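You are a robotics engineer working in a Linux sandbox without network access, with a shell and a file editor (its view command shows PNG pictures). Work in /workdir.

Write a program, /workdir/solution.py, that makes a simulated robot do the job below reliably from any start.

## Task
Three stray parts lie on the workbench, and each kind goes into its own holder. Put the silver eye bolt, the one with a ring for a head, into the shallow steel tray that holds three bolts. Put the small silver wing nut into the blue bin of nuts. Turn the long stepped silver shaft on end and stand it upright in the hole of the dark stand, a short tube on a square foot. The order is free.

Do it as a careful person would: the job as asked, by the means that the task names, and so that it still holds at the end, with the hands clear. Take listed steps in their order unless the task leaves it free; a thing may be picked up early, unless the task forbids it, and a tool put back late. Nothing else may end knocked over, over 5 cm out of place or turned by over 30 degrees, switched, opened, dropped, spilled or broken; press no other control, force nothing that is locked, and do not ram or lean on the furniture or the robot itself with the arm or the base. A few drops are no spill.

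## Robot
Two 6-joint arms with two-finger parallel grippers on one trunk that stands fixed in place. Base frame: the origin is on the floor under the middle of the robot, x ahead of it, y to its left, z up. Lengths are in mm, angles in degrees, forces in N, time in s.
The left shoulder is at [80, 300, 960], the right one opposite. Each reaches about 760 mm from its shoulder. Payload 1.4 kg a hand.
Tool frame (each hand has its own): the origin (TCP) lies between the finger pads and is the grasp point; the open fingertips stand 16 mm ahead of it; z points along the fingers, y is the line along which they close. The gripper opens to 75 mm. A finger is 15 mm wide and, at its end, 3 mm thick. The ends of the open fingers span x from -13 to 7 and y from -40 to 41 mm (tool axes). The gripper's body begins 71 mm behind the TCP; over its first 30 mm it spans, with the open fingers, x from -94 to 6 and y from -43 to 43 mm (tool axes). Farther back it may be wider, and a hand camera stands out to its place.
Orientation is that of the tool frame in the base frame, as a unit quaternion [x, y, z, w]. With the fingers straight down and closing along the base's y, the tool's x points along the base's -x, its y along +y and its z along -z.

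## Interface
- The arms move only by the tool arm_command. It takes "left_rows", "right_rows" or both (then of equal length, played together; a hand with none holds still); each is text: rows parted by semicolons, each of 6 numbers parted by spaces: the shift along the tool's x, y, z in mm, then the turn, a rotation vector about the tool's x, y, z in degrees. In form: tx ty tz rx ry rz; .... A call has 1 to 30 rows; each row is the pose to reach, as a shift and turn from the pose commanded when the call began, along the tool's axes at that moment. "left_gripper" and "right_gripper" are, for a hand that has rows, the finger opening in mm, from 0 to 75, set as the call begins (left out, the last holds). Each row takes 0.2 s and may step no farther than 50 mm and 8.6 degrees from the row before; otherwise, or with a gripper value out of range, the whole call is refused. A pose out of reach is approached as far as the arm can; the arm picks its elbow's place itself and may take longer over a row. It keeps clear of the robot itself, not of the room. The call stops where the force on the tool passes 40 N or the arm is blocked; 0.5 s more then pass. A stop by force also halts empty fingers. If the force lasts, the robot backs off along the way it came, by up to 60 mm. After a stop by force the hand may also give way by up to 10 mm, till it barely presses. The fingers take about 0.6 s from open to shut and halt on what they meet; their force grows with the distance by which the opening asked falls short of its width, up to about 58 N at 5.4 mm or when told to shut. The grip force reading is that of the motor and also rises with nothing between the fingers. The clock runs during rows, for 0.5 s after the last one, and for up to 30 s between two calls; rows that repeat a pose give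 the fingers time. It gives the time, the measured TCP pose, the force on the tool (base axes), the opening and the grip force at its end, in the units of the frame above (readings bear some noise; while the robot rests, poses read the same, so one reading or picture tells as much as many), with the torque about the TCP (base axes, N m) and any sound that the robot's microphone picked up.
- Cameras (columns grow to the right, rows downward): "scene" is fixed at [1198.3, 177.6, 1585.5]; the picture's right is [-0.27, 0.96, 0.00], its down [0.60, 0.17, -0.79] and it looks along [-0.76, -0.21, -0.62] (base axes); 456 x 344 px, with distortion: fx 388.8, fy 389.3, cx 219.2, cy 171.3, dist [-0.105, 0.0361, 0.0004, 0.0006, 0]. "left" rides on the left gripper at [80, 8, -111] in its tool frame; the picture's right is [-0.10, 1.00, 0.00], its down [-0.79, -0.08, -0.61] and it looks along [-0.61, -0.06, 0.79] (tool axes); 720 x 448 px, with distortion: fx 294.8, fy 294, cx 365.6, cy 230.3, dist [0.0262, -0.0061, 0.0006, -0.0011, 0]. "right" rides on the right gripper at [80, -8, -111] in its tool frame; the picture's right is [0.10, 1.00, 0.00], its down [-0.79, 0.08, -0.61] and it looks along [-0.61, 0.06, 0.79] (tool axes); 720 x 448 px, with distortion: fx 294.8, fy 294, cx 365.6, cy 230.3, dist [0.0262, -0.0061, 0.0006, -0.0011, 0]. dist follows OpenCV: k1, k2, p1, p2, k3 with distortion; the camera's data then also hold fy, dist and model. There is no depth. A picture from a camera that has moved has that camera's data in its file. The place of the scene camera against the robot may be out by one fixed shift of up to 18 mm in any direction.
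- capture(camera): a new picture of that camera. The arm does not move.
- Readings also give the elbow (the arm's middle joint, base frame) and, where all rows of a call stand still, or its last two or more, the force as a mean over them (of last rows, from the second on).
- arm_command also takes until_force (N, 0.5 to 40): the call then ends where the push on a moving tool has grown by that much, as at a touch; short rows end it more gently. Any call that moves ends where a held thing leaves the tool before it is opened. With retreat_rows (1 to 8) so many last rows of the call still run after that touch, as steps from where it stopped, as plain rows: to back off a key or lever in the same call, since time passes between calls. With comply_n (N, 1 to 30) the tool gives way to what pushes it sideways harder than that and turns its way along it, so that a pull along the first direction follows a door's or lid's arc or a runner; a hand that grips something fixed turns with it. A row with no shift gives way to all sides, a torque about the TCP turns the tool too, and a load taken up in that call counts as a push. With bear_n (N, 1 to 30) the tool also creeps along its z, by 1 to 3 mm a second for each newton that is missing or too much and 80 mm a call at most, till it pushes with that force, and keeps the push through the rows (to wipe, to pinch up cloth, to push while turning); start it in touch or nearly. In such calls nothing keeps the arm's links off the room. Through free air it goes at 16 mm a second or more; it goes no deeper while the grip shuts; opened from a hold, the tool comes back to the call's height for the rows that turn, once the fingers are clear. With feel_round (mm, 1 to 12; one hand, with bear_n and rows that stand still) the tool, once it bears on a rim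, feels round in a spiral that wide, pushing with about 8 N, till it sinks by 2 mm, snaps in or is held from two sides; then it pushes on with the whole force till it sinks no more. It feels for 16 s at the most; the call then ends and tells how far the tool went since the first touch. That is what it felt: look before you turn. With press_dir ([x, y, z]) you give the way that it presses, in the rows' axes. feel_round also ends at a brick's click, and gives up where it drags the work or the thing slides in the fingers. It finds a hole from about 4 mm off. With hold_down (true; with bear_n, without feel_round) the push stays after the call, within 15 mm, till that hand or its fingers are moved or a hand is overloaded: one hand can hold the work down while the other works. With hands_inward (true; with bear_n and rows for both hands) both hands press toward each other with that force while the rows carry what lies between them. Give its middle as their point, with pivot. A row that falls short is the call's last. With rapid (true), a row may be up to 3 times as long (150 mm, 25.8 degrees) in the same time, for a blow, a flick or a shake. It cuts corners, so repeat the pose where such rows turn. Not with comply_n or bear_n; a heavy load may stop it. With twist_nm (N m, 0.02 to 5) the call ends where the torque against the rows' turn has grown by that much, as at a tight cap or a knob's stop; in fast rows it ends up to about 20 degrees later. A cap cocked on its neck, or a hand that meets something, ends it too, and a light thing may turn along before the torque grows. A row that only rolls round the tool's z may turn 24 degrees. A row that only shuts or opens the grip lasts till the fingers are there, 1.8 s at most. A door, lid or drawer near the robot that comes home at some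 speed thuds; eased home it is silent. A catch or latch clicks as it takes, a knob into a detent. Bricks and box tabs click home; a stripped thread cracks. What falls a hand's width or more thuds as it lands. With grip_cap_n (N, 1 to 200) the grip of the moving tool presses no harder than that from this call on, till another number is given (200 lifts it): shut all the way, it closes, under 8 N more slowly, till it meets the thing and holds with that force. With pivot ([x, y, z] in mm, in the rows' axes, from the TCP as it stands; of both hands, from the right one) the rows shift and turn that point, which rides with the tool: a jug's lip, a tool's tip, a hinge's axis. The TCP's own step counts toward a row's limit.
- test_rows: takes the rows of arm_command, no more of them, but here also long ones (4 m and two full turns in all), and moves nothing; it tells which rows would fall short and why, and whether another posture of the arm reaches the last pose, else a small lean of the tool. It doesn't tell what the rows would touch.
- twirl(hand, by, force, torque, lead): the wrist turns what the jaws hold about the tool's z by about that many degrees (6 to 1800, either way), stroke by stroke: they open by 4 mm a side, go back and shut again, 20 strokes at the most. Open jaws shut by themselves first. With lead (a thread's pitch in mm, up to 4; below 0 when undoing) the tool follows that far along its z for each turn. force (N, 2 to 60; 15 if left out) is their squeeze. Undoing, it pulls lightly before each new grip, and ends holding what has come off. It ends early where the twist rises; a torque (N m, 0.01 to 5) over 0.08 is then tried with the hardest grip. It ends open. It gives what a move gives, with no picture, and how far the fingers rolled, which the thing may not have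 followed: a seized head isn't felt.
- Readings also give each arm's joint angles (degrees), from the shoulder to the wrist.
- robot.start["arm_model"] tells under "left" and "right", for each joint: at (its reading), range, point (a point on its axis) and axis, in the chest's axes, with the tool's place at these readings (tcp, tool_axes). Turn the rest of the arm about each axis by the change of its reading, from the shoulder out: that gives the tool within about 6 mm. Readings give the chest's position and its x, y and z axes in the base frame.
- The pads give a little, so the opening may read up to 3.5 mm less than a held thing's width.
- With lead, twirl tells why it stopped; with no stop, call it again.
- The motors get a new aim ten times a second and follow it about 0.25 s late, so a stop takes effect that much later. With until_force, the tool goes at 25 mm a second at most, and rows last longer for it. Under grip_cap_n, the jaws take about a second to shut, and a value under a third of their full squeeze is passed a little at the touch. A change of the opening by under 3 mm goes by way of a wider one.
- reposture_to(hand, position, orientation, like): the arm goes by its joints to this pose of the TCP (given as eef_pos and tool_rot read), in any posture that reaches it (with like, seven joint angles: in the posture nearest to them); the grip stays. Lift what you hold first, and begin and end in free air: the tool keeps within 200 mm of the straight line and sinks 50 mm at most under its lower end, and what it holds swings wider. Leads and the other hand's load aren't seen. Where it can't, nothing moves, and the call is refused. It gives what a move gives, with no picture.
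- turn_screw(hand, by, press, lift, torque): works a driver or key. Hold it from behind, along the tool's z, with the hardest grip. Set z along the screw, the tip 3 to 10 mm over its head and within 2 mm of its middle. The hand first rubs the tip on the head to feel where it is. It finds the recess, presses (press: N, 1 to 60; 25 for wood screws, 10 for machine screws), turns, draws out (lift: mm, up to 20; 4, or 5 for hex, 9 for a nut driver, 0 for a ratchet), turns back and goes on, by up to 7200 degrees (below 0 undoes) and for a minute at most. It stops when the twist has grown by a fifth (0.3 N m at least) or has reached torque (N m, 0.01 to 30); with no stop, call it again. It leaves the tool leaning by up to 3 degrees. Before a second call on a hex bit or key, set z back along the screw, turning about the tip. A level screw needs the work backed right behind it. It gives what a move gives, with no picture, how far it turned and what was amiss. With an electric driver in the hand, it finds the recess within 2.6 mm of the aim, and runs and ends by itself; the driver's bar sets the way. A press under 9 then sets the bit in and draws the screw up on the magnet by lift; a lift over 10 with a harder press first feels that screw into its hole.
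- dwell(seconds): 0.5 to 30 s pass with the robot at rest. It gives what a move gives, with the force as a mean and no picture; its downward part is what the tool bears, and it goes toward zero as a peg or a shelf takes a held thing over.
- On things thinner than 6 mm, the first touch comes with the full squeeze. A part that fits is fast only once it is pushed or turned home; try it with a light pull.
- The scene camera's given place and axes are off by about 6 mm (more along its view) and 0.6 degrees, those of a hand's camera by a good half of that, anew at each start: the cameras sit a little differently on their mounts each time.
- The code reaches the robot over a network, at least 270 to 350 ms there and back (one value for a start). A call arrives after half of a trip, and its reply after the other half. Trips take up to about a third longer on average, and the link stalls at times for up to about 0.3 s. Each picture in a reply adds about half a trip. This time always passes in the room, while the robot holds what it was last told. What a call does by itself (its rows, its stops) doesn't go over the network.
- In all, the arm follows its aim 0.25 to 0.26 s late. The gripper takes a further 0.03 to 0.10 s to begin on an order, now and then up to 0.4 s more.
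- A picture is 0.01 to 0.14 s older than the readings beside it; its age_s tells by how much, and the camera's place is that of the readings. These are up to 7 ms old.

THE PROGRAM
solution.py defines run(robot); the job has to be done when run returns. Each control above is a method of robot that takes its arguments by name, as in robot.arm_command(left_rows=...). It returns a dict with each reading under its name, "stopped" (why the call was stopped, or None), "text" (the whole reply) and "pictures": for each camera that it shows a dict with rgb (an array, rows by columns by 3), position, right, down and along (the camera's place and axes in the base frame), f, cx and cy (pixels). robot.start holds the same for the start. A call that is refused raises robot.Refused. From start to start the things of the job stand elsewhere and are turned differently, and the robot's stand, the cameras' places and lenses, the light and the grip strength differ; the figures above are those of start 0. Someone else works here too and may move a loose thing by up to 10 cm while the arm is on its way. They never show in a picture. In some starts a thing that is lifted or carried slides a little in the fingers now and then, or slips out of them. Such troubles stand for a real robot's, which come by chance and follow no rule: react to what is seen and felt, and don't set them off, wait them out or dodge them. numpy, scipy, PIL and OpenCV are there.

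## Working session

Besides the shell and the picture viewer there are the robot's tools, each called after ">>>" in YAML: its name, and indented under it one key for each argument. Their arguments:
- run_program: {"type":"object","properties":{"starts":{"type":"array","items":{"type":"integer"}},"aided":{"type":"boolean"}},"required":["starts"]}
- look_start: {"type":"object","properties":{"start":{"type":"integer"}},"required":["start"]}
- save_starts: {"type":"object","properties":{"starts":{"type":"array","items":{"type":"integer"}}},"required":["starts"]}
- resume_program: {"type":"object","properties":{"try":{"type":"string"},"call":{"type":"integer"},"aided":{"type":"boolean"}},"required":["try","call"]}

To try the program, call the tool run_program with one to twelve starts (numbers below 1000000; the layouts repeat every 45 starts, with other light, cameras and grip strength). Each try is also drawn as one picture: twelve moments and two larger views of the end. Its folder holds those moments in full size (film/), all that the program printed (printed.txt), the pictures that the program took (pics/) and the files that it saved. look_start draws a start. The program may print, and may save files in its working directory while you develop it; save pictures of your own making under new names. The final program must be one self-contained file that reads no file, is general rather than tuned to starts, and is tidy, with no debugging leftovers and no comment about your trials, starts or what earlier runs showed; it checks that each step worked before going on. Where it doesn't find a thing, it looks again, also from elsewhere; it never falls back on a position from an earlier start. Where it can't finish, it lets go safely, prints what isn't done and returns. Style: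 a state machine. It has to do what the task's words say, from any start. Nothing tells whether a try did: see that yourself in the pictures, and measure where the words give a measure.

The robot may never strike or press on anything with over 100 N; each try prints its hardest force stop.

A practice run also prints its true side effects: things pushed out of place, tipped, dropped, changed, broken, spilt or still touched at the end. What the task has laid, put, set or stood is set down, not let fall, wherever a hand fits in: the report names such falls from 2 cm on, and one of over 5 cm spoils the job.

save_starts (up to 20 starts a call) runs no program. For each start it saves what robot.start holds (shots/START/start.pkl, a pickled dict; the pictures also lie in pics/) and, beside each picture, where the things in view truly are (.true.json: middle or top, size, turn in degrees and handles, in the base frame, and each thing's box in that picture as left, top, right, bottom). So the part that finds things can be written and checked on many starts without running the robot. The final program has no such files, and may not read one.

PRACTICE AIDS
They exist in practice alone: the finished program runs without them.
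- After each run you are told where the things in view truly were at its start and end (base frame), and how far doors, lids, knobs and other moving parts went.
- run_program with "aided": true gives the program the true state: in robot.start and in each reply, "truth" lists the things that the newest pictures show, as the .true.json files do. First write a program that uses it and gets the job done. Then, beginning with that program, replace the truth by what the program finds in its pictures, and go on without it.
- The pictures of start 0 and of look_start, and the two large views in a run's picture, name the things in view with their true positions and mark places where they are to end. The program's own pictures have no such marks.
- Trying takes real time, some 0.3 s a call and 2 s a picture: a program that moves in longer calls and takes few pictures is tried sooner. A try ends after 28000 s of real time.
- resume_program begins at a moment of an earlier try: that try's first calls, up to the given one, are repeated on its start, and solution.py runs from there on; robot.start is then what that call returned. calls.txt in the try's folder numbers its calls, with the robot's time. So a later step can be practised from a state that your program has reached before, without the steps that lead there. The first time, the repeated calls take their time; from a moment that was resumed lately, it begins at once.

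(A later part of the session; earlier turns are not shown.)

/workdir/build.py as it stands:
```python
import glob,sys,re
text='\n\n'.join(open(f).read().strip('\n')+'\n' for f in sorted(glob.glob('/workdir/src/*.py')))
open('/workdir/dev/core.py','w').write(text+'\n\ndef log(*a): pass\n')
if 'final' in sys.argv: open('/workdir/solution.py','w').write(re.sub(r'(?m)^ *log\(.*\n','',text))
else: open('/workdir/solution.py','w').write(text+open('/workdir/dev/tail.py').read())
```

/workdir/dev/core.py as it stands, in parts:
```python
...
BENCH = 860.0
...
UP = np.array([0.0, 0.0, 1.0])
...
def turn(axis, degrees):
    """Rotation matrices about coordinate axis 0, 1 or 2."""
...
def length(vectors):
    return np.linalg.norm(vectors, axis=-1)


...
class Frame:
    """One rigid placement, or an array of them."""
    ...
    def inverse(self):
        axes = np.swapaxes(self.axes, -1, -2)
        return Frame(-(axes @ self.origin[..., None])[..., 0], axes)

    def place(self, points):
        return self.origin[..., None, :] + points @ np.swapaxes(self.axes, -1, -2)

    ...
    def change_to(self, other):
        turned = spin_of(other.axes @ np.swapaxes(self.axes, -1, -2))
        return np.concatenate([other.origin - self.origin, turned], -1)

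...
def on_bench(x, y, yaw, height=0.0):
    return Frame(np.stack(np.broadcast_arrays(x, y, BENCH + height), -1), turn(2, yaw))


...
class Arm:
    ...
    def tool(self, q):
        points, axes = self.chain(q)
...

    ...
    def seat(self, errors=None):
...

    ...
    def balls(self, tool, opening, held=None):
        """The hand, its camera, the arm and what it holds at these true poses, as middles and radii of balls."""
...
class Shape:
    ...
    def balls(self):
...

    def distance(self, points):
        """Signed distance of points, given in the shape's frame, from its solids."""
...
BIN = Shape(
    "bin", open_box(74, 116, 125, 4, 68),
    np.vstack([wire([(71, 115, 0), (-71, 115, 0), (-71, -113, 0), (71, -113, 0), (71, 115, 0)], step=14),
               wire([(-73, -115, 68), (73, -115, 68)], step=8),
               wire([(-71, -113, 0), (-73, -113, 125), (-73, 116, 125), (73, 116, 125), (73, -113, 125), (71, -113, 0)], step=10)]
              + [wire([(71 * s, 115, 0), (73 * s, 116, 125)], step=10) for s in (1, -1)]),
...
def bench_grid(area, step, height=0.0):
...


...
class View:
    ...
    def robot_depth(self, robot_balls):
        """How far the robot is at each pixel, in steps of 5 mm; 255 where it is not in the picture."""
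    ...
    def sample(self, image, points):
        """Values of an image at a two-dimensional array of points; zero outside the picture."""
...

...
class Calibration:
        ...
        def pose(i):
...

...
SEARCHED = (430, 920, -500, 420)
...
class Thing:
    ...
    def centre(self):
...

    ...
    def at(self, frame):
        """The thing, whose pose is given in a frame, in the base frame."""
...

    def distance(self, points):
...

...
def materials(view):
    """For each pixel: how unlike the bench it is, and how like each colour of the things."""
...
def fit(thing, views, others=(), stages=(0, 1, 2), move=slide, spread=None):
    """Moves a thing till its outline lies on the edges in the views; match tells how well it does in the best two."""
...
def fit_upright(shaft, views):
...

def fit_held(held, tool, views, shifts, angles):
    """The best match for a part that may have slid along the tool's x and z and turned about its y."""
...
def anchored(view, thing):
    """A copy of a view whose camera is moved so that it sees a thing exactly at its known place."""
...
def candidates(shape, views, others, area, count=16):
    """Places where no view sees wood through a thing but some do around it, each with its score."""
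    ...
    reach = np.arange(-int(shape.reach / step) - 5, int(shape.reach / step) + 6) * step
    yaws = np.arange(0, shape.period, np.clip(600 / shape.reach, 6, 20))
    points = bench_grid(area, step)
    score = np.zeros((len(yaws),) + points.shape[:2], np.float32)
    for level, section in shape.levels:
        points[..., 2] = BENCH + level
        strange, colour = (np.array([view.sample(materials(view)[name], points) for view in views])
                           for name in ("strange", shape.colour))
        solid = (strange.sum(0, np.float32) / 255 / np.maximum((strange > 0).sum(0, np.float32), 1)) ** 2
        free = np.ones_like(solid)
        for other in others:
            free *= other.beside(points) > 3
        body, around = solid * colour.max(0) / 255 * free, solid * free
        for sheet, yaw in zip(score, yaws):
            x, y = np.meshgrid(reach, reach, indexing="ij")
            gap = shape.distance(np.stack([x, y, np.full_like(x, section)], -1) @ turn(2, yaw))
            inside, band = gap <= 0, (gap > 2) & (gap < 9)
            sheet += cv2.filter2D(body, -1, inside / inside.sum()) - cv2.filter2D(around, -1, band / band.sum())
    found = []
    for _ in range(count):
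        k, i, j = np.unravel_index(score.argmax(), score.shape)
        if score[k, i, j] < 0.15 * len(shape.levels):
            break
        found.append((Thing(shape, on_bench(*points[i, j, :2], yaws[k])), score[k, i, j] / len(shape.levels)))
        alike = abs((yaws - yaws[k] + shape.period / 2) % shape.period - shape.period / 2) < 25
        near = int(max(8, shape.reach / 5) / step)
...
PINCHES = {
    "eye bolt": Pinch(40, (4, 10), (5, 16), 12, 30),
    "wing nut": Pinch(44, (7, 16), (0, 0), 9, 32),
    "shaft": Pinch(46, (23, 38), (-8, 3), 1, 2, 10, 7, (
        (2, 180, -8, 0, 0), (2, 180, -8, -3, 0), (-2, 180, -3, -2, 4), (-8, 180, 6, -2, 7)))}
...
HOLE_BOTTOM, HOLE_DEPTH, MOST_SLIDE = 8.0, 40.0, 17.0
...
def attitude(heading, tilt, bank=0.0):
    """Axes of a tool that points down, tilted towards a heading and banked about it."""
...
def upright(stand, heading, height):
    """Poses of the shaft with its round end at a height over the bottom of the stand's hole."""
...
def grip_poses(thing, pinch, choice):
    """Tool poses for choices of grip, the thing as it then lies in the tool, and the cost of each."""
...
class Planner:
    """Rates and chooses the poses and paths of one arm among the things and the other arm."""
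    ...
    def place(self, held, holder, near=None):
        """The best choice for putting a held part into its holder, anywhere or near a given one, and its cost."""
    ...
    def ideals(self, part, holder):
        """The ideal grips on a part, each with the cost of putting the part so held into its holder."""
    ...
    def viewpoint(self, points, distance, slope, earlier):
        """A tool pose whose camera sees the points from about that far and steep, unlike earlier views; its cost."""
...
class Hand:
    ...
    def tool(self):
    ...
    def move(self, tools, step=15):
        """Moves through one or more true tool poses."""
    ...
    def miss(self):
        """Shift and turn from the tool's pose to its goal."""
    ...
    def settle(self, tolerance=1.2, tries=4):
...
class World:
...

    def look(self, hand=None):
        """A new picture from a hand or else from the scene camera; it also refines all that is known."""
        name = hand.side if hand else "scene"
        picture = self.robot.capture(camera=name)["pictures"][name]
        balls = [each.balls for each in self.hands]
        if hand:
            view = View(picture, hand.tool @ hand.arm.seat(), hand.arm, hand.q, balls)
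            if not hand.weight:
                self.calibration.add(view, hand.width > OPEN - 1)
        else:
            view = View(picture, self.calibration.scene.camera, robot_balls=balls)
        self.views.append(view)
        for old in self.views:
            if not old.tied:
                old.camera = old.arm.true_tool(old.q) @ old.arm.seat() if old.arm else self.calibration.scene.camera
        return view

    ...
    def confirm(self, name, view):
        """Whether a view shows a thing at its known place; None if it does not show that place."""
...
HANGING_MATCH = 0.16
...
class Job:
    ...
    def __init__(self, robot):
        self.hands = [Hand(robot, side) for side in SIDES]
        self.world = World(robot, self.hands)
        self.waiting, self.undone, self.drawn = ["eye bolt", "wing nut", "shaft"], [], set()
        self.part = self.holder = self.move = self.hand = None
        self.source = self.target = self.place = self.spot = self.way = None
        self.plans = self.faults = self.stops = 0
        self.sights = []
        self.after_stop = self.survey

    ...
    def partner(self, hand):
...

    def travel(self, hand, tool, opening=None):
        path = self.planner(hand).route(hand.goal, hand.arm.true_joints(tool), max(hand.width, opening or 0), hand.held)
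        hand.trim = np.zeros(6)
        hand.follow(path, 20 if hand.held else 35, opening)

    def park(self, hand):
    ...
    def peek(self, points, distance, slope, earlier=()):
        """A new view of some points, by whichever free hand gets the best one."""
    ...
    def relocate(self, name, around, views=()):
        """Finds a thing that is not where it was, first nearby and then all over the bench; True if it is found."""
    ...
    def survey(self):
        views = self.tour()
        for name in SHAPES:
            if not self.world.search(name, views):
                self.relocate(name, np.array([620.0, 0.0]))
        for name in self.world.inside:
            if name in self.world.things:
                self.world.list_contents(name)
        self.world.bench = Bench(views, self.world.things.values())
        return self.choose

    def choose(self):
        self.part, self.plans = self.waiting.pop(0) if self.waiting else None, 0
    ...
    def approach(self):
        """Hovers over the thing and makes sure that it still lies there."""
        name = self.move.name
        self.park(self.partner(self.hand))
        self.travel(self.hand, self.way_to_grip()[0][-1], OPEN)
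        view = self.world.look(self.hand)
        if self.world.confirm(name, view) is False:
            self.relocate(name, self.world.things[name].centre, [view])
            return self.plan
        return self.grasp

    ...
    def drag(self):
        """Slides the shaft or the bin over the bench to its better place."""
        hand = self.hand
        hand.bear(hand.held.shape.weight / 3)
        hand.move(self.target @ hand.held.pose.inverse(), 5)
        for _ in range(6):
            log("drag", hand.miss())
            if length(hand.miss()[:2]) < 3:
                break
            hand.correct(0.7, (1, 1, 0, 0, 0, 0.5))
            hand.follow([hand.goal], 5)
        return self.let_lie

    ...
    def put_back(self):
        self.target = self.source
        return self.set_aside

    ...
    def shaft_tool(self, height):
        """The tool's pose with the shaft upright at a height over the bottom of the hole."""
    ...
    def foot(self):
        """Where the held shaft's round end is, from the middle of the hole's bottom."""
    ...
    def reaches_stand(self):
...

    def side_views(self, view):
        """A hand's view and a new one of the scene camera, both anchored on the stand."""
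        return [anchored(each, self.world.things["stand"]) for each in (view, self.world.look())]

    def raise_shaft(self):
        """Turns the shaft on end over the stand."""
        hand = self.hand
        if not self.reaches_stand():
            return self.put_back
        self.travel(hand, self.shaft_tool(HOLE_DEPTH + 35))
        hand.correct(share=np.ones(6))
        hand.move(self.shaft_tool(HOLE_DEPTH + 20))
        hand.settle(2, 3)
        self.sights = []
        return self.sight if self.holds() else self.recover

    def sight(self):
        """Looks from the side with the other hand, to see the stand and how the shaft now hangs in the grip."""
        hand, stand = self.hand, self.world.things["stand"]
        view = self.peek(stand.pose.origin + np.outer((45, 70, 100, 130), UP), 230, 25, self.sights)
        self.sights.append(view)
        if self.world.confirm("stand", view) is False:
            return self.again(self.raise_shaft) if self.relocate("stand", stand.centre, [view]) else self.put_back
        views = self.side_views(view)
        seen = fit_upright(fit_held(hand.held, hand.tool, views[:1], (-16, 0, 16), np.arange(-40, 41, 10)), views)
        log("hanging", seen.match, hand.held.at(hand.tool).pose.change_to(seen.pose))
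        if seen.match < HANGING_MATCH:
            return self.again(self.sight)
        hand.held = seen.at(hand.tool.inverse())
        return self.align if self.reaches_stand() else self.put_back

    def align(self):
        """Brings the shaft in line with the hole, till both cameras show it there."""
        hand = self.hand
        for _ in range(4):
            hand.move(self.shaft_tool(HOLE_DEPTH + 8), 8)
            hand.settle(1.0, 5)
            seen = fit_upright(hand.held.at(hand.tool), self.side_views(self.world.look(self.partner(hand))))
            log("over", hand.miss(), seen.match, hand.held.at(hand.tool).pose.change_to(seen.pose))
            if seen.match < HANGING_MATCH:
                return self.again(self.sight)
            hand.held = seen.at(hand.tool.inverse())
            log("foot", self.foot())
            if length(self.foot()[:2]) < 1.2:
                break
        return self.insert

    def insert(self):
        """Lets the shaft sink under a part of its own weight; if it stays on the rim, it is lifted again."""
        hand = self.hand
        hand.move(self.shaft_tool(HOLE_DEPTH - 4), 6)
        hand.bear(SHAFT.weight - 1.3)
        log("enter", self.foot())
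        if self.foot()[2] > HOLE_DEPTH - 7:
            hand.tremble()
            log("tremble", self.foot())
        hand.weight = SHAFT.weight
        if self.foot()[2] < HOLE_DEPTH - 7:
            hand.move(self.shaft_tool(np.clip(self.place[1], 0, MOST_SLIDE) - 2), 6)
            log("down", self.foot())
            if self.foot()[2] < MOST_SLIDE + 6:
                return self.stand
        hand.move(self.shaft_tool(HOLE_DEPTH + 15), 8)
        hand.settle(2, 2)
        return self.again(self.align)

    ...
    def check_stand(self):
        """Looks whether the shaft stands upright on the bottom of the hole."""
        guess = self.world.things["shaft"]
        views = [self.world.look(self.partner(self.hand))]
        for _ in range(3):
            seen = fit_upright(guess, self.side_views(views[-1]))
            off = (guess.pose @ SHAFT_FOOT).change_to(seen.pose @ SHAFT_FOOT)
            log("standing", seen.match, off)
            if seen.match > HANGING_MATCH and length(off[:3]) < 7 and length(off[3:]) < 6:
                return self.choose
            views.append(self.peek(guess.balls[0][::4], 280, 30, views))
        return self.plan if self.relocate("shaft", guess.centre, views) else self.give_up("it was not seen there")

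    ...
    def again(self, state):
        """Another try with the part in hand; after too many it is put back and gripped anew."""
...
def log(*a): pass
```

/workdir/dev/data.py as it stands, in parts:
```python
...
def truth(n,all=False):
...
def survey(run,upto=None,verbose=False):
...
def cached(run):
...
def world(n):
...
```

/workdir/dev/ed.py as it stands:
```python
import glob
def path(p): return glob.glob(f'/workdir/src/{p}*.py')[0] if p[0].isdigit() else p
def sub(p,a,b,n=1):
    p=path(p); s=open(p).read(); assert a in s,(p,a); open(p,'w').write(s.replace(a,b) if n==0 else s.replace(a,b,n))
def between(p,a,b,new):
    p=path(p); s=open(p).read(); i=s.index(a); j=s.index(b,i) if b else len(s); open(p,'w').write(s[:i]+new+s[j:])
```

```bash
cd /workdir && cat > /tmp/b.py <<'E'
from data import *
class V: pass
for n in map(int,sys.argv[1:]):
    T,C,A=world(n); T.pop('eye bolt',0); T.pop('wing nut',0); t0=time.time()
    other=A['right'].balls(Frame((380,-330,1080),attitude(0,25)),75)
    obs=[t for k,t in T.items() if k!='shaft']+C
    P=Planner(A['left'],obs,other)
    g,c=min(P.ideals(T['shaft'],T['stand']),key=lambda x:x[1]); held=grip_poses(T['shaft'],PINCHES['shaft'],g)[1]
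    pl=P.place(held,T['stand'])[0]; tool=upright(T['stand'],pl[0],55.)@held.pose.inverse()
    R=Planner(A['right'],obs,A['left'].balls(tool,32)); pts=T['stand'].pose.origin+np.outer((45,70,100,130),UP); E=[]; s=''
    for k in range(2):
        t,cost=R.viewpoint(pts,230,25,E); v=V(); v.camera=t@A['right'].seat(); E.append(v); d=v.camera.origin-pts.mean(0)
        s+=' | bearing %.0f steep %.0f dist %.0f cost %.1f'%(np.degrees(np.arctan2(d[1],d[0])),np.degrees(np.arcsin(d[2]/length(d))),length(d),cost)
    print(n,s,flush=True)
E
(dev/py /tmp/b.py 0 1 2 3 4 11 13 17 > /tmp/a.txt &  dev/py /tmp/b.py 19 22 28 30 31 32 35 38 > /tmp/b.txt; wait); cat /tmp/a.txt /tmp/b.txt
```

```text
0  | bearing -91 steep 26 dist 281 cost 4.2 | bearing -159 steep 25 dist 316 cost 5.6
1  | bearing -97 steep 23 dist 242 cost 3.8 | bearing 178 steep 13 dist 311 cost 5.2
2  | bearing -114 steep 23 dist 266 cost 4.0 | bearing 179 steep 14 dist 274 cost 4.8
3  | bearing -97 steep 27 dist 245 cost 3.8 | bearing -169 steep 32 dist 290 cost 5.0
4  | bearing -153 steep 23 dist 233 cost 3.8 | bearing -80 steep 31 dist 267 cost 4.5
11  | bearing -104 steep 18 dist 237 cost 3.8 | bearing -176 steep 13 dist 327 cost 5.8
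13  | bearing -88 steep 21 dist 246 cost 3.8 | bearing -171 steep 17 dist 282 cost 4.5
17  | bearing -110 steep 23 dist 250 cost 3.8 | bearing 180 steep 18 dist 321 cost 5.6
19  | bearing -101 steep 27 dist 248 cost 3.8 | bearing 178 steep 20 dist 317 cost 5.3
22  | bearing -89 steep 25 dist 279 cost 4.1 | bearing -159 steep 28 dist 323 cost 5.7
28  | bearing -109 steep 20 dist 273 cost 4.1 | bearing -169 steep 21 dist 295 cost 5.3
30  | bearing -97 steep 27 dist 290 cost 4.3 | bearing -162 steep 28 dist 316 cost 5.8
31  | bearing -106 steep 27 dist 266 cost 4.0 | bearing -179 steep 13 dist 321 cost 5.7
32  | bearing -119 steep 24 dist 281 cost 4.2 | bearing -178 steep 25 dist 323 cost 6.2
35  | bearing -92 steep 22 dist 289 cost 4.3 | bearing -156 steep 27 dist 321 cost 5.8
38  | bearing 176 steep 15 dist 265 cost 4.1 | bearing -75 steep 20 dist 328 cost 5.3
```

```bash
cd /workdir && dev/py - <<'E'
from ed import *
sub('65','''    def look(self, hand=None):
        """A new picture from a hand or else from the scene camera; it also refines all that is known."""''','''    def look(self, hand=None, calibrate=True):
        """A new picture from a hand or else from the scene camera."""''')
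sub('65','if not hand.weight:','if calibrate:')
between('70','    def side_views','    def raise_shaft','''    def side_views(self, views):
        """These views and a new one of the scene camera, all anchored on the stand."""
        return [anchored(view, self.world.things["stand"]) for view in (*views, self.world.look())]

''')
between('70','    def sight(self','    def insert','''    def sight(self):
        """Looks from two sides with the other hand, to see the stand and how the shaft now hangs in the grip."""
        hand, stand = self.hand, self.world.things["stand"]
        self.stations = []
        for _ in range(2):
            self.sights.append(self.peek(stand.pose.origin + np.outer((52, 75, 100, 130), UP), 230, 25, self.sights[-3:]))
            self.stations.append(self.partner(hand).tool)
        views = self.sights[-2:]
        if not any([self.world.confirm("stand", view) for view in views]):
            return self.again(self.raise_shaft) if self.relocate("stand", stand.centre, views) else self.put_back
        views = self.side_views(views)
        seen = fit_upright(fit_held(hand.held, hand.tool, views[:2], (-16, 0, 16), np.arange(-40, 41, 10)), views)
        log("hanging", seen.match, hand.held.at(hand.tool).pose.change_to(seen.pose))
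        if seen.match < HANGING_MATCH:
            return self.again(self.sight)
        hand.held = seen.at(hand.tool.inverse())
        return self.align if self.reaches_stand() else self.put_back

    def align(self):
        """Brings the shaft in line with the hole, till the views from both sides show it there."""
        hand, helper = self.hand, self.partner(self.hand)
        for _ in range(4):
            hand.move(self.shaft_tool(HOLE_DEPTH + 8), 8)
            hand.settle(1.0, 5)
            views = []
            for station in sorted(self.stations, key=lambda station: length(station.origin - helper.tool.origin)):
                self.travel(helper, station)
                views.append(self.world.look(helper, calibrate=False))
            seen = fit_upright(hand.held.at(hand.tool), self.side_views(views))
            log("over", hand.miss(), seen.match, hand.held.at(hand.tool).pose.change_to(seen.pose))
            if seen.match < HANGING_MATCH:
                return self.again(self.sight)
            hand.held = seen.at(hand.tool.inverse())
            log("foot", self.foot())
            if length(self.foot()[:2]) < 1.2:
                break
        return self.insert

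''')
sub('70','''        hand = self.hand
        hand.move(self.shaft_tool(HOLE_DEPTH - 4), 6)''','''        hand = self.hand
        self.park(self.partner(hand))
        hand.move(self.shaft_tool(HOLE_DEPTH - 4), 6)''')
sub('70','''        guess = self.world.things["shaft"]
        views = [self.world.look(self.partner(self.hand))]
        for _ in range(3):
            seen = fit_upright(guess, self.side_views(views[-1]))
''','''        guess, views = self.world.things["shaft"], []
        self.park(self.hand)
        for _ in range(3):
            views.append(self.peek(guess.balls[0][::4], 300, 30, views))
            seen = fit_upright(guess, self.side_views(views))
''')
sub('70','''                return self.choose
            views.append(self.peek(guess.balls[0][::4], 280, 30, views))
''','''                return self.choose
''')
sub('70','        self.sights = []\n        self.after_stop','        self.sights, self.stations = [], []\n        self.after_stop')
sub('70','''        if not self.reaches_stand():
            return self.put_back
        self.travel''','''        if not self.reaches_stand():
            return self.put_back
        self.park(self.partner(hand))
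        self.travel''')
sub('70','''    def travel(self, hand, tool, opening=None):
        path =''','''    def travel(self, hand, tool, opening=None):
        path =''')
sub('70','''        self.target = self.source
''','''        self.park(self.partner(self.hand))
        self.target = self.source
''')
sub('40','''        solid = (strange.sum(0, np.float32) / 255 / np.maximum((strange > 0).sum(0, np.float32), 1)) ** 2
''','''        seen = 255 * np.maximum((strange > 0).sum(0, np.float32), 1)
        solid = (strange.sum(0, np.float32) / seen) ** 2
        colour = (colour.sum(0, np.float32) / seen) ** 2 if shape.colour == "blue" else colour.max(0) / 255
''')
sub('40','body, around = solid * colour.max(0) / 255 * free, solid * free','body, around = solid * colour * free, solid * free * (colour if shape.colour == "blue" else 1)')
E
python build.py; cat > /tmp/b.py <<'E'
from data import *
for run in sys.argv[1:]:
    n=int(run.split('start')[1]); tr=truth(n)
    views=cached(run) if run[:3]=='008' else None
    if views is None:
        cal,views=survey(run,22); views=views[1:]
    C=candidates(BIN,views,[],SEARCHED)
    print(run,np.array(tr['bin']),[(round(float(s),2),int(length(t.centre[:2]-tr['bin'][:2]))) for t,s in C[:8]],flush=True)
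E
(dev/py /tmp/b.py 014_start32 014_start19 014_start0 014_start1 013_start2 > /tmp/a.txt &  dev/py /tmp/b.py 008_start{3,4,5,6,7} > /tmp/b.txt; wait); cat /tmp/a.txt /tmp/b.txt
```

```text
014_start32 [ 577. -146.  -67.] [(0.21, 21), (0.21, 21), (0.2, 58), (0.2, 58), (0.17, 28), (0.17, 28), (0.16, 64), (0.16, 64)]
014_start19 [ 621. -214.  116.] [(0.2, 48), (0.2, 48), (0.16, 41), (0.16, 41), (0.16, 50), (0.16, 50), (0.16, 40), (0.16, 40)]
014_start0 [ 623. -147. -101.] [(0.35, 13), (0.35, 13), (0.33, 51), (0.33, 51), (0.29, 32), (0.29, 32), (0.27, 30), (0.27, 30)]
014_start1 [ 605. -234.  -92.] [(0.27, 6), (0.27, 6), (0.25, 50), (0.25, 50), (0.22, 7), (0.22, 7), (0.21, 22), (0.21, 22)]
013_start2 [ 658. -201.  -38.] [(0.41, 54), (0.41, 54), (0.37, 40), (0.37, 40), (0.36, 23), (0.36, 23), (0.35, 40), (0.35, 40)]
008_start3 [ 618. -296. -173.] [(0.3, 49), (0.3, 49), (0.29, 88), (0.29, 88), (0.29, 89), (0.29, 89), (0.27, 70), (0.27, 70)]
008_start4 [ 664. -163.  -91.] [(0.18, 35), (0.18, 35), (0.16, 22), (0.16, 22), (0.16, 18), (0.16, 18), (0.16, 408), (0.16, 408)]
008_start5 [ 604. -188.   43.] []
008_start6 [ 599. -153.  -51.] [(0.5, 5), (0.5, 5), (0.39, 24), (0.39, 24), (0.37, 23), (0.37, 23), (0.35, 49), (0.35, 49)]
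008_start7 [ 595. -201.   58.] [(0.15, 4), (0.15, 4), (0.15, 49), (0.15, 49)]
```

```bash
cd /workdir && cat > /tmp/b.py <<'E'
from data import *
import core
def cands(shape, views, others, area, levels, mode, count=16):
    step = 3.0 if shape.reach > 60 else 2.0
    reach = np.arange(-int(shape.reach / step) - 5, int(shape.reach / step) + 6) * step
    yaws = np.arange(0, shape.period, np.clip(600 / shape.reach, 6, 20))
    points = bench_grid(area, step)
    score = np.zeros((len(yaws),) + points.shape[:2], np.float32)
    for level, section in levels:
        points[..., 2] = BENCH + level
        strange, colour = (np.array([view.sample(materials(view)[name], points) for view in views]) for name in ("strange", shape.colour))
        seen=255*np.maximum((strange > 0).sum(0, np.float32), 1)
        solid = (strange.sum(0, np.float32) / seen) ** 2
        mean=colour.sum(0,np.float32)/seen; mx=colour.max(0)/255
        body,around={'max':(solid*mx,solid),'mean':(solid*mean,solid*mean),'sq':(solid*mean**2,solid*mean**2),'mx2':(solid*mx,solid*mx)}[mode]
        for sheet, yaw in zip(score, yaws):
            x, y = np.meshgrid(reach, reach, indexing="ij")
            gap = shape.distance(np.stack([x, y, np.full_like(x, section)], -1) @ turn(2, yaw))
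            inside, band = gap <= 0, (gap > 2) & (gap < 9)
            sheet += cv2.filter2D(body.astype(np.float32), -1, inside / inside.sum()) - cv2.filter2D(around.astype(np.float32), -1, band / band.sum())
    found = []
    for _ in range(count):
        k, i, j = np.unravel_index(score.argmax(), score.shape)
        found.append((Thing(shape, on_bench(*points[i, j, :2], yaws[k])), score[k, i, j] / len(levels)))
        alike = abs((yaws - yaws[k] + shape.period / 2) % shape.period - shape.period / 2) < 25
        near = int(max(8, shape.reach / 5) / step)
        score[alike, max(i - near, 0):i + near + 1, max(j - near, 0):j + near + 1] = 0
    return found
for run in sys.argv[1:]:
    n=int(run.split('start')[1]); tr=truth(n)
    views=cached(run) if run[:3]=='008' else None
    if views is None:
        cal,views=survey(run,22); views=views[1:]
        for v in views:
            if v.arm: v.depth=v.robot_depth([v.arm.balls(v.camera@v.arm.seat().inverse(),75)])
    ref=fit(fit(Thing(BIN,on_bench(*tr['bin'])),views),views); s=f'{run} m{ref.match:.2f}'
    for lv,mode in ((((2,2),),'max'),(((2,2),(65,2),(115,2)),'max'),(((2,2),(65,2),(115,2)),'mean'),(((65,2),(115,2)),'mean'),(((2,2),(65,2),(115,2)),'mx2')):
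        C=cands(BIN,views,[],SEARCHED,lv,mode)
        r=[(i,round(float(sc),2),int(length(t.centre-ref.centre))) for i,(t,sc) in enumerate(C) if length(t.centre-ref.centre)<22 and abs((t.pose.yaw-ref.pose.yaw+180)%360-180)<12][:1]
        s+=f' | {r} top {C[0][1]:.2f}'
    print(s,flush=True)
E
(dev/py /tmp/b.py 014_start32 014_start19 014_start0 014_start1 013_start2 > /tmp/a.txt &  dev/py /tmp/b.py 008_start{3,4,5,6,7} > /tmp/b.txt; wait); cat /tmp/a.txt /tmp/b.txt
```

```text
014_start32 m0.50 | [(15, 0.34, 4)] top 0.63 | [(5, 0.26, 8)] top 0.30 | [(1, 0.33, 3)] top 0.33 | [(1, 0.36, 6)] top 0.36 | [(7, 0.33, 9)] top 0.40
014_start19 m0.46 | [(0, 0.44, 3)] top 0.44 | [(2, 0.33, 7)] top 0.36 | [(0, 0.34, 1)] top 0.34 | [(0, 0.41, 4)] top 0.41 | [(2, 0.38, 16)] top 0.44
014_start0 m0.49 | [(1, 0.53, 1)] top 0.53 | [(7, 0.26, 5)] top 0.31 | [(3, 0.33, 10)] top 0.35 | [] top 0.37 | [(11, 0.3, 14)] top 0.36
014_start1 m0.54 | [(1, 0.55, 4)] top 0.55 | [(5, 0.32, 1)] top 0.32 | [(1, 0.41, 1)] top 0.41 | [(1, 0.42, 4)] top 0.42 | [(5, 0.34, 1)] top 0.39
013_start2 m0.53 | [(1, 0.44, 3)] top 0.44 | [] top 0.30 | [(1, 0.36, 3)] top 0.36 | [(3, 0.37, 11)] top 0.38 | [] top 0.33
008_start3 m0.54 | [(3, 0.34, 5)] top 0.37 | [(9, 0.23, 14)] top 0.26 | [] top 0.41 | [(1, 0.47, 19)] top 0.47 | [] top 0.37
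008_start4 m0.51 | [(1, 0.53, 2)] top 0.53 | [(3, 0.29, 17)] top 0.33 | [(1, 0.35, 3)] top 0.35 | [(1, 0.39, 4)] top 0.39 | [(9, 0.31, 10)] top 0.37
008_start5 m0.50 | [(0, 0.52, 2)] top 0.52 | [(2, 0.27, 17)] top 0.28 | [(0, 0.36, 3)] top 0.36 | [(0, 0.42, 6)] top 0.42 | [] top 0.36
008_start6 m0.52 | [(3, 0.42, 1)] top 0.60 | [(3, 0.31, 4)] top 0.34 | [(1, 0.46, 1)] top 0.46 | [(1, 0.45, 4)] top 0.45 | [] top 0.38
008_start7 m0.51 | [(2, 0.43, 2)] top 0.53 | [] top 0.26 | [] top 0.30 | [] top 0.38 | [(12, 0.3, 19)] top 0.33
```

```bash
cd /workdir && sed -i "s/for lv,mode in .*/for lv,mode in ((((2,2),),'max'),(((2,2),),'mean'),(((2,2),),'rt'),(((2,2),(2,2),(100,2)),'mean'),(((2,2),(100,2)),'rt')):/; s/'mx2':(solid\*mx,solid\*mx)/'rt':(solid*mean**.5,solid*mean**.5)/; s/inside \/ inside.sum())/inside \/ inside.sum(),borderType=cv2.BORDER_CONSTANT)/" /tmp/b.py; (dev/py /tmp/b.py 014_start32 014_start19 014_start0 014_start1 013_start2 > /tmp/a.txt &  dev/py /tmp/b.py 008_start{3,4,5,6,7} > /tmp/b.txt; wait); cat /tmp/a.txt /tmp/b.txt
```

```text
014_start32 m0.50 | [(1, 0.34, 4)] top 0.34 | [(1, 0.3, 14)] top 0.30 | [(1, 0.36, 4)] top 0.36 | [(1, 0.3, 1)] top 0.30 | [(3, 0.32, 1)] top 0.35
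014_start19 m0.46 | [(0, 0.44, 3)] top 0.44 | [(8, 0.21, 20)] top 0.25 | [(0, 0.31, 1)] top 0.31 | [(4, 0.26, 7)] top 0.28 | [(2, 0.34, 7)] top 0.35
014_start0 m0.49 | [(1, 0.53, 1)] top 0.53 | [(1, 0.45, 4)] top 0.45 | [(1, 0.49, 4)] top 0.49 | [(1, 0.37, 4)] top 0.37 | [(1, 0.33, 1)] top 0.33
014_start1 m0.54 | [(1, 0.55, 4)] top 0.55 | [(1, 0.4, 4)] top 0.40 | [(1, 0.46, 4)] top 0.46 | [(1, 0.38, 1)] top 0.38 | [(1, 0.38, 1)] top 0.38
013_start2 m0.53 | [(1, 0.44, 3)] top 0.44 | [(3, 0.38, 5)] top 0.40 | [(1, 0.41, 2)] top 0.41 | [(1, 0.36, 2)] top 0.36 | [(3, 0.34, 3)] top 0.35
008_start3 m0.54 | [(3, 0.34, 5)] top 0.37 | [] top 0.34 | [] top 0.37 | [] top 0.37 | [] top 0.36
008_start4 m0.51 | [(1, 0.53, 2)] top 0.53 | [(1, 0.3, 2)] top 0.30 | [(1, 0.4, 2)] top 0.40 | [(1, 0.31, 4)] top 0.31 | [(1, 0.32, 2)] top 0.32
008_start5 m0.50 | [(0, 0.52, 2)] top 0.52 | [(0, 0.27, 0)] top 0.27 | [(0, 0.38, 0)] top 0.38 | [(0, 0.3, 4)] top 0.30 | [(0, 0.34, 4)] top 0.34
008_start6 m0.52 | [(1, 0.42, 1)] top 0.42 | [(1, 0.48, 1)] top 0.48 | [(1, 0.46, 1)] top 0.46 | [(1, 0.46, 1)] top 0.46 | [(1, 0.4, 1)] top 0.40
008_start7 m0.51 | [(0, 0.43, 2)] top 0.43 | [(0, 0.25, 2)] top 0.25 | [(0, 0.33, 2)] top 0.33 | [(0, 0.26, 18)] top 0.26 | [(2, 0.29, 21)] top 0.29
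```

```bash
cd /workdir && dev/py - <<'E'
from ed import *
between('40','        seen = 255 * np.maximum','        free = np.ones_like','''        solid = (strange.sum(0, np.float32) / 255 / np.maximum((strange > 0).sum(0, np.float32), 1)) ** 2
''')
sub('40','body, around = solid * colour * free, solid * free * (colour if shape.colour == "blue" else 1)','body, around = solid * colour.max(0) / 255 * free, solid * free')
sub('40','sheet += cv2.filter2D(body, -1, inside / inside.sum()) - cv2.filter2D(around, -1, band / band.sum())','''sheet += cv2.filter2D(body, -1, inside / inside.sum(), borderType=cv2.BORDER_CONSTANT)
            sheet -= cv2.filter2D(around, -1, band / band.sum())''')
E
python build.py; python -m pyflakes dev/core.py 2>/dev/null; dev/py dev/smoke.py 014_start0 24 2>&1 | tail -5; tail -5 /tmp/smoke/calls.log | cut -c1-200
```

```text
replay ends at 22
> search shaft <535.6 220.9 876 y-91 m0.34 v7>
> search eye bolt <590.1 118.7 864 y-73 m0.43 v7>
> search wing nut <579.2 -19.3 867 y70 m0.36 v4>
> STATE choose None
> STATE plan eye bolt
```

>>> run_program:
  starts: [11,17,19,26,32,3]
  aided: true

```text
start 11: the program ran to its end; ended at 393 s after 159 calls; force stops 0; side effects: none; picture: runs/015_start11/film.png
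truly, at the start (base frame, mm): eye bolt middle [520.0, 60.0, 864.0], turned 0.0 degrees; bolt tray middle [620.0, 200.0, 874.0], turned 0.0 degrees; wing nut middle [588.0, 131.0, 870.0], turned -179.0 degrees; parts bin middle [581.0, -230.0, 922.0], turned 123.0 degrees; layshaft middle [529.0, 180.0, 876.0], turned -94.0 degrees; shaft stand middle [790.0, 76.0, 884.0], turned 165.0 degrees; flange bolt middle [621.0, 227.0, 872.0], turned 0.0 degrees; flange bolt middle [611.0, 200.0, 872.0], turned 0.0 degrees; flange bolt middle [601.0, 173.0, 872.0], turned 0.0 degrees; nut middle [552.0, -203.0, 868.0], turned -53.0 degrees; nut middle [575.0, -228.0, 868.0], turned -76.0 degrees; nut middle [598.0, -213.0, 868.0], turned -145.0 degrees; nut middle [589.0, -180.0, 868.0], turned -122.0 degrees; nut middle [611.0, -167.0, 868.0], turned 169.0 degrees; nut middle [638.0, -188.0, 868.0], turned 146.0 degrees; synchro ring middle [785.0, 280.0, 864.0], turned -90.0 degrees
truly, at the end (base frame, mm): eye bolt middle [670.0, 196.0, 868.0], turned 64.0 degrees; bolt tray middle [621.0, 200.0, 874.0], turned 0.0 degrees; wing nut middle [588.0, 131.0, 870.0], turned -179.0 degrees; parts bin middle [581.0, -230.0, 922.0], turned 123.0 degrees; layshaft middle [791.0, 76.0, 963.0], turned -7.0 degrees; shaft stand middle [790.0, 76.0, 884.0], turned 165.0 degrees; nut middle [552.0, -203.0, 868.0], turned -53.0 degrees; nut middle [575.0, -228.0, 868.0], turned -76.0 degrees; nut middle [598.0, -213.0, 868.0], turned -145.0 degrees; nut middle [589.0, -180.0, 868.0], turned -122.0 degrees; flange bolt middle [621.0, 232.0, 871.0], turned -4.0 degrees; nut middle [632.0, -246.0, 868.0], turned -168.0 degrees; flange bolt middle [611.0, 205.0, 871.0], turned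 -4.0 degrees; flange bolt middle [601.0, 178.0, 871.0], turned -4.0 degrees; nut middle [611.0, -167.0, 868.0], turned 169.0 degrees; nut middle [652.0, -232.0, 868.0], turned 123.0 degrees
truly, parts that move: ball bearing inner race turns from 0 (shut) to 360 (open) degrees: -0 at the start, -0 to -0 on the way, -0 at the end
Not done: the wing nut is not in the bin: no hand can get at it

start 17: the program ran to its end; ended at 1351 s after 425 calls; force stops 0; side effects: parts bin was pushed out of place; wing nut was let fall 4 cm into its place; picture: runs/015_start17/film.png
truly, at the start (base frame, mm): eye bolt middle [557.0, 63.0, 864.0], turned 44.0 degrees; bolt tray middle [620.0, 250.0, 874.0], turned 0.0 degrees; wing nut middle [526.0, -29.0, 870.0], turned -30.0 degrees; parts bin middle [696.0, -117.0, 922.0], turned 178.0 degrees; layshaft middle [529.0, 230.0, 876.0], turned -94.0 degrees; shaft stand middle [778.0, 63.0, 884.0], turned -92.0 degrees; flange bolt middle [601.0, 223.0, 872.0], turned 0.0 degrees; flange bolt middle [611.0, 250.0, 872.0], turned 0.0 degrees; flange bolt middle [621.0, 277.0, 872.0], turned 0.0 degrees; nut middle [657.0, -125.0, 868.0], turned 2.0 degrees; nut middle [660.0, -82.0, 868.0], turned -67.0 degrees; nut middle [691.0, -121.0, 868.0], turned -21.0 degrees; nut middle [692.0, -93.0, 868.0], turned -90.0 degrees; nut middle [738.0, -160.0, 868.0], turned 25.0 degrees; nut middle [738.0, -130.0, 868.0], turned -44.0 degrees; synchro ring middle [785.0, 330.0, 864.0], turned -90.0 degrees
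truly, at the end (base frame, mm): eye bolt middle [658.0, 252.0, 868.0], turned 64.0 degrees; bolt tray middle [620.0, 250.0, 874.0], turned 0.0 degrees; wing nut middle [734.0, -343.0, 869.0], turned 116.0 degrees; parts bin middle [726.0, -276.0, 922.0], turned 166.0 degrees; layshaft middle [505.0, 223.0, 876.0], turned -91.0 degrees; shaft stand middle [778.0, 63.0, 884.0], turned -92.0 degrees; flange bolt middle [611.0, 250.0, 872.0], turned 0.0 degrees; flange bolt middle [601.0, 223.0, 872.0], turned 0.0 degrees; flange bolt middle [621.0, 277.0, 872.0], turned 0.0 degrees; nut middle [697.0, -232.0, 868.0], turned -79.0 degrees; nut middle [727.0, -250.0, 868.0], turned -102.0 degrees; nut middle [766.0, -296.0, 868.0], turned -55.0 degrees
truly, parts that move: ball bearing inner race turns from 0 (shut) to 360 (open) degrees: -0 at the start, -0 to -0 on the way, -0 at the end; right workbench drawer slides from 0 (shut) to 565 (open) mm: 0 at the start, 0 to 0 on the way, 0 at the end; vice jaw slides from 0 (shut) to 80 (open) mm: -0 at the start, -0 to -0 on the way, -0 at the end
A move was stopped: stopped in row 2 (right hand): the arm was blocked (hand on something outside); the commanded pose is now the measured one
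Not done: the shaft is not in the stand: too many tries failed

start 19: the program ran to its end; ended at 1288 s after 670 calls; force stops 0; side effects: none; picture: runs/015_start19/film.png
truly, at the start (base frame, mm): eye bolt middle [594.0, 120.0, 864.0], turned -73.0 degrees; bolt tray middle [620.0, 250.0, 874.0], turned 0.0 degrees; wing nut middle [662.0, 37.0, 870.0], turned 19.0 degrees; parts bin middle [621.0, -214.0, 922.0], turned 116.0 degrees; layshaft middle [529.0, 230.0, 876.0], turned -94.0 degrees; shaft stand middle [760.0, -27.0, 884.0], turned 167.0 degrees; nut middle [604.0, -272.0, 868.0], turned -37.0 degrees; flange bolt middle [601.0, 223.0, 872.0], turned 0.0 degrees; flange bolt middle [611.0, 250.0, 872.0], turned 0.0 degrees; flange bolt middle [621.0, 277.0, 872.0], turned 0.0 degrees; nut middle [595.0, -184.0, 868.0], turned -60.0 degrees; nut middle [615.0, -211.0, 868.0], turned -83.0 degrees; nut middle [630.0, -257.0, 868.0], turned -106.0 degrees; nut middle [640.0, -199.0, 868.0], turned -152.0 degrees; nut middle [634.0, -166.0, 868.0], turned -129.0 degrees; nut middle [670.0, -236.0, 868.0], turned -175.0 degrees
truly, at the end (base frame, mm): eye bolt middle [674.0, 252.0, 868.0], turned 73.0 degrees; bolt tray middle [621.0, 251.0, 874.0], turned 0.0 degrees; wing nut middle [711.0, -195.0, 874.0], turned 2.0 degrees; parts bin middle [621.0, -214.0, 922.0], turned 116.0 degrees; layshaft middle [758.0, -26.0, 963.0], turned -27.0 degrees; shaft stand middle [757.0, -27.0, 884.0], turned 167.0 degrees; nut middle [604.0, -272.0, 868.0], turned -37.0 degrees; flange bolt middle [611.0, 256.0, 871.0], turned -4.0 degrees; flange bolt middle [601.0, 229.0, 871.0], turned -4.0 degrees; flange bolt middle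 [621.0, 283.0, 871.0], turned -4.0 degrees; nut middle [595.0, -184.0, 868.0], turned -60.0 degrees; nut middle [630.0, -257.0, 868.0], turned -106.0 degrees; nut middle [615.0, -211.0, 868.0], turned -83.0 degrees; nut middle [640.0, -199.0, 868.0], turned -152.0 degrees; nut middle [634.0, -166.0, 868.0], turned -129.0 degrees; nut middle [670.0, -236.0, 868.0], turned -175.0 degrees
truly, parts that move: ball bearing inner race turns from 0 (shut) to 360 (open) degrees: -0 at the start, -0 to -0 on the way, -0 at the end
A move was stopped: stopped in row 9 (left hand): the held thing left the tool; the commanded pose is now the measured one
All three parts are in their holders.

start 26: the program ran to its end; ended at 923 s after 314 calls; force stops 0; side effects: parts bin was pushed out of place; picture: runs/015_start26/film.png
truly, at the start (base frame, mm): eye bolt middle [570.0, 60.0, 864.0], turned 0.0 degrees; bolt tray middle [670.0, 200.0, 874.0], turned 0.0 degrees; wing nut middle [566.0, -5.0, 870.0], turned 176.0 degrees; parts bin middle [735.0, -139.0, 922.0], turned -174.0 degrees; layshaft middle [579.0, 180.0, 876.0], turned -94.0 degrees; shaft stand middle [701.0, 70.0, 884.0], turned -129.0 degrees; flange bolt middle [661.0, 200.0, 872.0], turned 0.0 degrees; flange bolt middle [671.0, 227.0, 872.0], turned 0.0 degrees; flange bolt middle [651.0, 173.0, 872.0], turned 0.0 degrees; nut middle [698.0, -152.0, 868.0], turned 10.0 degrees; nut middle [695.0, -109.0, 868.0], turned -59.0 degrees; nut middle [693.0, -84.0, 868.0], turned -128.0 degrees; nut middle [730.0, -143.0, 868.0], turned -13.0 degrees; nut middle [728.0, -116.0, 868.0], turned -82.0 degrees; nut middle [724.0, -69.0, 868.0], turned -151.0 degrees; nut middle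 [783.0, -176.0, 868.0], turned 33.0 degrees
truly, at the end (base frame, mm): eye bolt middle [721.0, 197.0, 868.0], turned 65.0 degrees; bolt tray middle [671.0, 200.0, 874.0], turned 0.0 degrees; wing nut middle [684.0, -318.0, 870.0], turned -175.0 degrees; parts bin middle [780.0, -240.0, 922.0], turned -135.0 degrees; layshaft middle [698.0, 70.0, 963.0], turned 11.0 degrees; shaft stand middle [700.0, 70.0, 884.0], turned -129.0 degrees; flange bolt middle [662.0, 205.0, 871.0], turned -4.0 degrees; flange bolt middle [672.0, 222.0, 871.0], turned 4.0 degrees; flange bolt middle [652.0, 179.0, 871.0], turned -4.0 degrees; nut middle [702.0, -223.0, 868.0], turned -89.0 degrees; nut middle [720.0, -244.0, 868.0], turned -20.0 degrees; nut middle [718.0, -192.0, 868.0], turned -112.0 degrees; nut middle [751.0, -278.0, 868.0], turned 49.0 degrees; nut middle [752.0, -228.0, 868.0], turned -43.0 degrees; nut middle [772.0, -250.0, 868.0], turned 26.0 degrees
truly, parts that move: ball bearing inner race turns from 0 (shut) to 360 (open) degrees: -0 at the start, -0 to -0 on the way, -0 at the end
A move was stopped: stopped in row 2 (right hand): the arm was blocked (hand on something outside); the commanded pose is now the measured one
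All three parts are in their holders.

start 32: the program ran to its end; ended at 379 s after 131 calls; force stops 0; side effects: none; picture: runs/015_start32/film.png
truly, at the start (base frame, mm): eye bolt middle [520.0, 60.0, 864.0], turned 0.0 degrees; bolt tray middle [620.0, 200.0, 874.0], turned 0.0 degrees; wing nut middle [508.0, 0.0, 870.0], turned -176.0 degrees; parts bin middle [577.0, -146.0, 922.0], turned -67.0 degrees; layshaft middle [529.0, 180.0, 876.0], turned -94.0 degrees; shaft stand middle [801.0, 71.0, 884.0], turned -157.0 degrees; flange bolt middle [621.0, 227.0, 872.0], turned 0.0 degrees; flange bolt middle [611.0, 200.0, 872.0], turned 0.0 degrees; flange bolt middle [601.0, 173.0, 872.0], turned 0.0 degrees; nut middle [582.0, -149.0, 868.0], turned 94.0 degrees; nut middle [571.0, -102.0, 868.0], turned 71.0 degrees; nut middle [598.0, -90.0, 868.0], turned 140.0 degrees; synchro ring middle [785.0, 280.0, 864.0], turned -90.0 degrees; round pump cover middle [798.0, 390.0, 867.0], turned -90.0 degrees; idler gear middle [790.0, 180.0, 874.0], turned -90.0 degrees; thrust washer middle [778.0, 503.0, 862.0], turned -90.0 degrees
truly, at the end (base frame, mm): eye bolt middle [566.0, 199.0, 868.0], turned -109.0 degrees; bolt tray middle [620.0, 200.0, 874.0], turned 0.0 degrees; wing nut middle [656.0, -131.0, 874.0], turned -170.0 degrees; parts bin middle [577.0, -146.0, 922.0], turned -67.0 degrees; layshaft middle [483.0, 205.0, 876.0], turned 135.0 degrees; shaft stand middle [801.0, 71.0, 884.0], turned -157.0 degrees; nut middle [561.0, -193.0, 868.0], turned 48.0 degrees; nut middle [557.0, -160.0, 868.0], turned 25.0 degrees; nut middle [529.0, -121.0, 868.0], turned 2.0 degrees; nut middle [601.0, -178.0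, 868.0], turned 117.0 degrees; nut middle [582.0, -149.0, 868.0], turned 94.0 degrees; nut middle [571.0, -102.0, 868.0], turned 71.0 degrees; nut middle [598.0, -90.0, 868.0], turned 140.0 degrees; flange bolt middle [610.0, 195.0, 871.0], turned 5.0 degrees; flange bolt middle [601.0, 168.0, 871.0], turned 4.0 degrees; flange bolt middle [620.0, 222.0, 871.0], turned 4.0 degrees
truly, parts that move: right workbench drawer slides from 0 (shut) to 565 (open) mm: 0 at the start, 0 to 0 on the way, 0 at the end; ball bearing inner race turns from 0 (shut) to 360 (open) degrees: -0 at the start, -0 to -0 on the way, -0 at the end
Not done: the shaft is not in the stand: no hand can get at it

start 3: the program ran to its end; ended at 1472 s after 758 calls; force stops 0; side effects: none; picture: runs/015_start3/film.png
truly, at the start (base frame, mm): eye bolt middle [573.0, -5.0, 864.0], turned -4.0 degrees; bolt tray middle [670.0, 150.0, 874.0], turned 0.0 degrees; wing nut middle [617.0, -59.0, 870.0], turned -7.0 degrees; parts bin middle [618.0, -296.0, 922.0], turned -173.0 degrees; layshaft middle [579.0, 130.0, 876.0], turned -94.0 degrees; shaft stand middle [721.0, -25.0, 884.0], turned -143.0 degrees; nut middle [610.0, -273.0, 868.0], turned -81.0 degrees; nut middle [614.0, -300.0, 868.0], turned -12.0 degrees; nut middle [655.0, -257.0, 868.0], turned -104.0 degrees; nut middle [650.0, -232.0, 868.0], turned -173.0 degrees; nut middle [662.0, -302.0, 868.0], turned -35.0 degrees; nut middle [667.0, -331.0, 868.0], turned 34.0 degrees; flange bolt middle [671.0, 177.0, 872.0], turned 0.0 degrees; flange bolt middle [661.0, 150.0, 872.0], turned 0.0 degrees; flange bolt middle [651.0, 123.0, 872.0], turned 0.0 degrees; right workbench drawer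 middle [787.0, -199.0, 735.0], slid to 0.0 (shut 0.0, open 565.0)
truly, at the end (base frame, mm): eye bolt middle [717.0, 149.0, 868.0], turned 65.0 degrees; bolt tray middle [672.0, 150.0, 874.0], turned 0.0 degrees; parts bin middle [617.0, -297.0, 922.0], turned -173.0 degrees; layshaft middle [565.0, 143.0, 876.0], turned -170.0 degrees; shaft stand middle [721.0, -25.0, 884.0], turned -143.0 degrees; nut middle [613.0, -301.0, 868.0], turned -12.0 degrees; nut middle [609.0, -273.0, 868.0], turned -81.0 degrees; nut middle [604.0, -227.0, 868.0], turned -150.0 degrees; nut middle [661.0, -302.0, 868.0], turned -35.0 degrees; nut middle [654.0, -257.0, 868.0], turned -104.0 degrees; nut middle [666.0, -332.0, 868.0], turned 34.0 degrees; nut middle [650.0, -233.0, 868.0], turned -173.0 degrees; flange bolt middle [672.0, 172.0, 871.0], turned 4.0 degrees; flange bolt middle [662.0, 145.0, 871.0], turned 4.0 degrees; flange bolt middle [652.0, 128.0, 871.0], turned -4.0 degrees
truly, parts that move: right workbench drawer slides from 0 (shut) to 565 (open) mm: 0 at the start, 0 to 0 on the way, 0 at the end; ball bearing inner race turns from 0 (shut) to 360 (open) degrees: -0 at the start, -0 to -0 on the way, -0 at the end
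Not done: the shaft is not in the stand: too many tries failed
```

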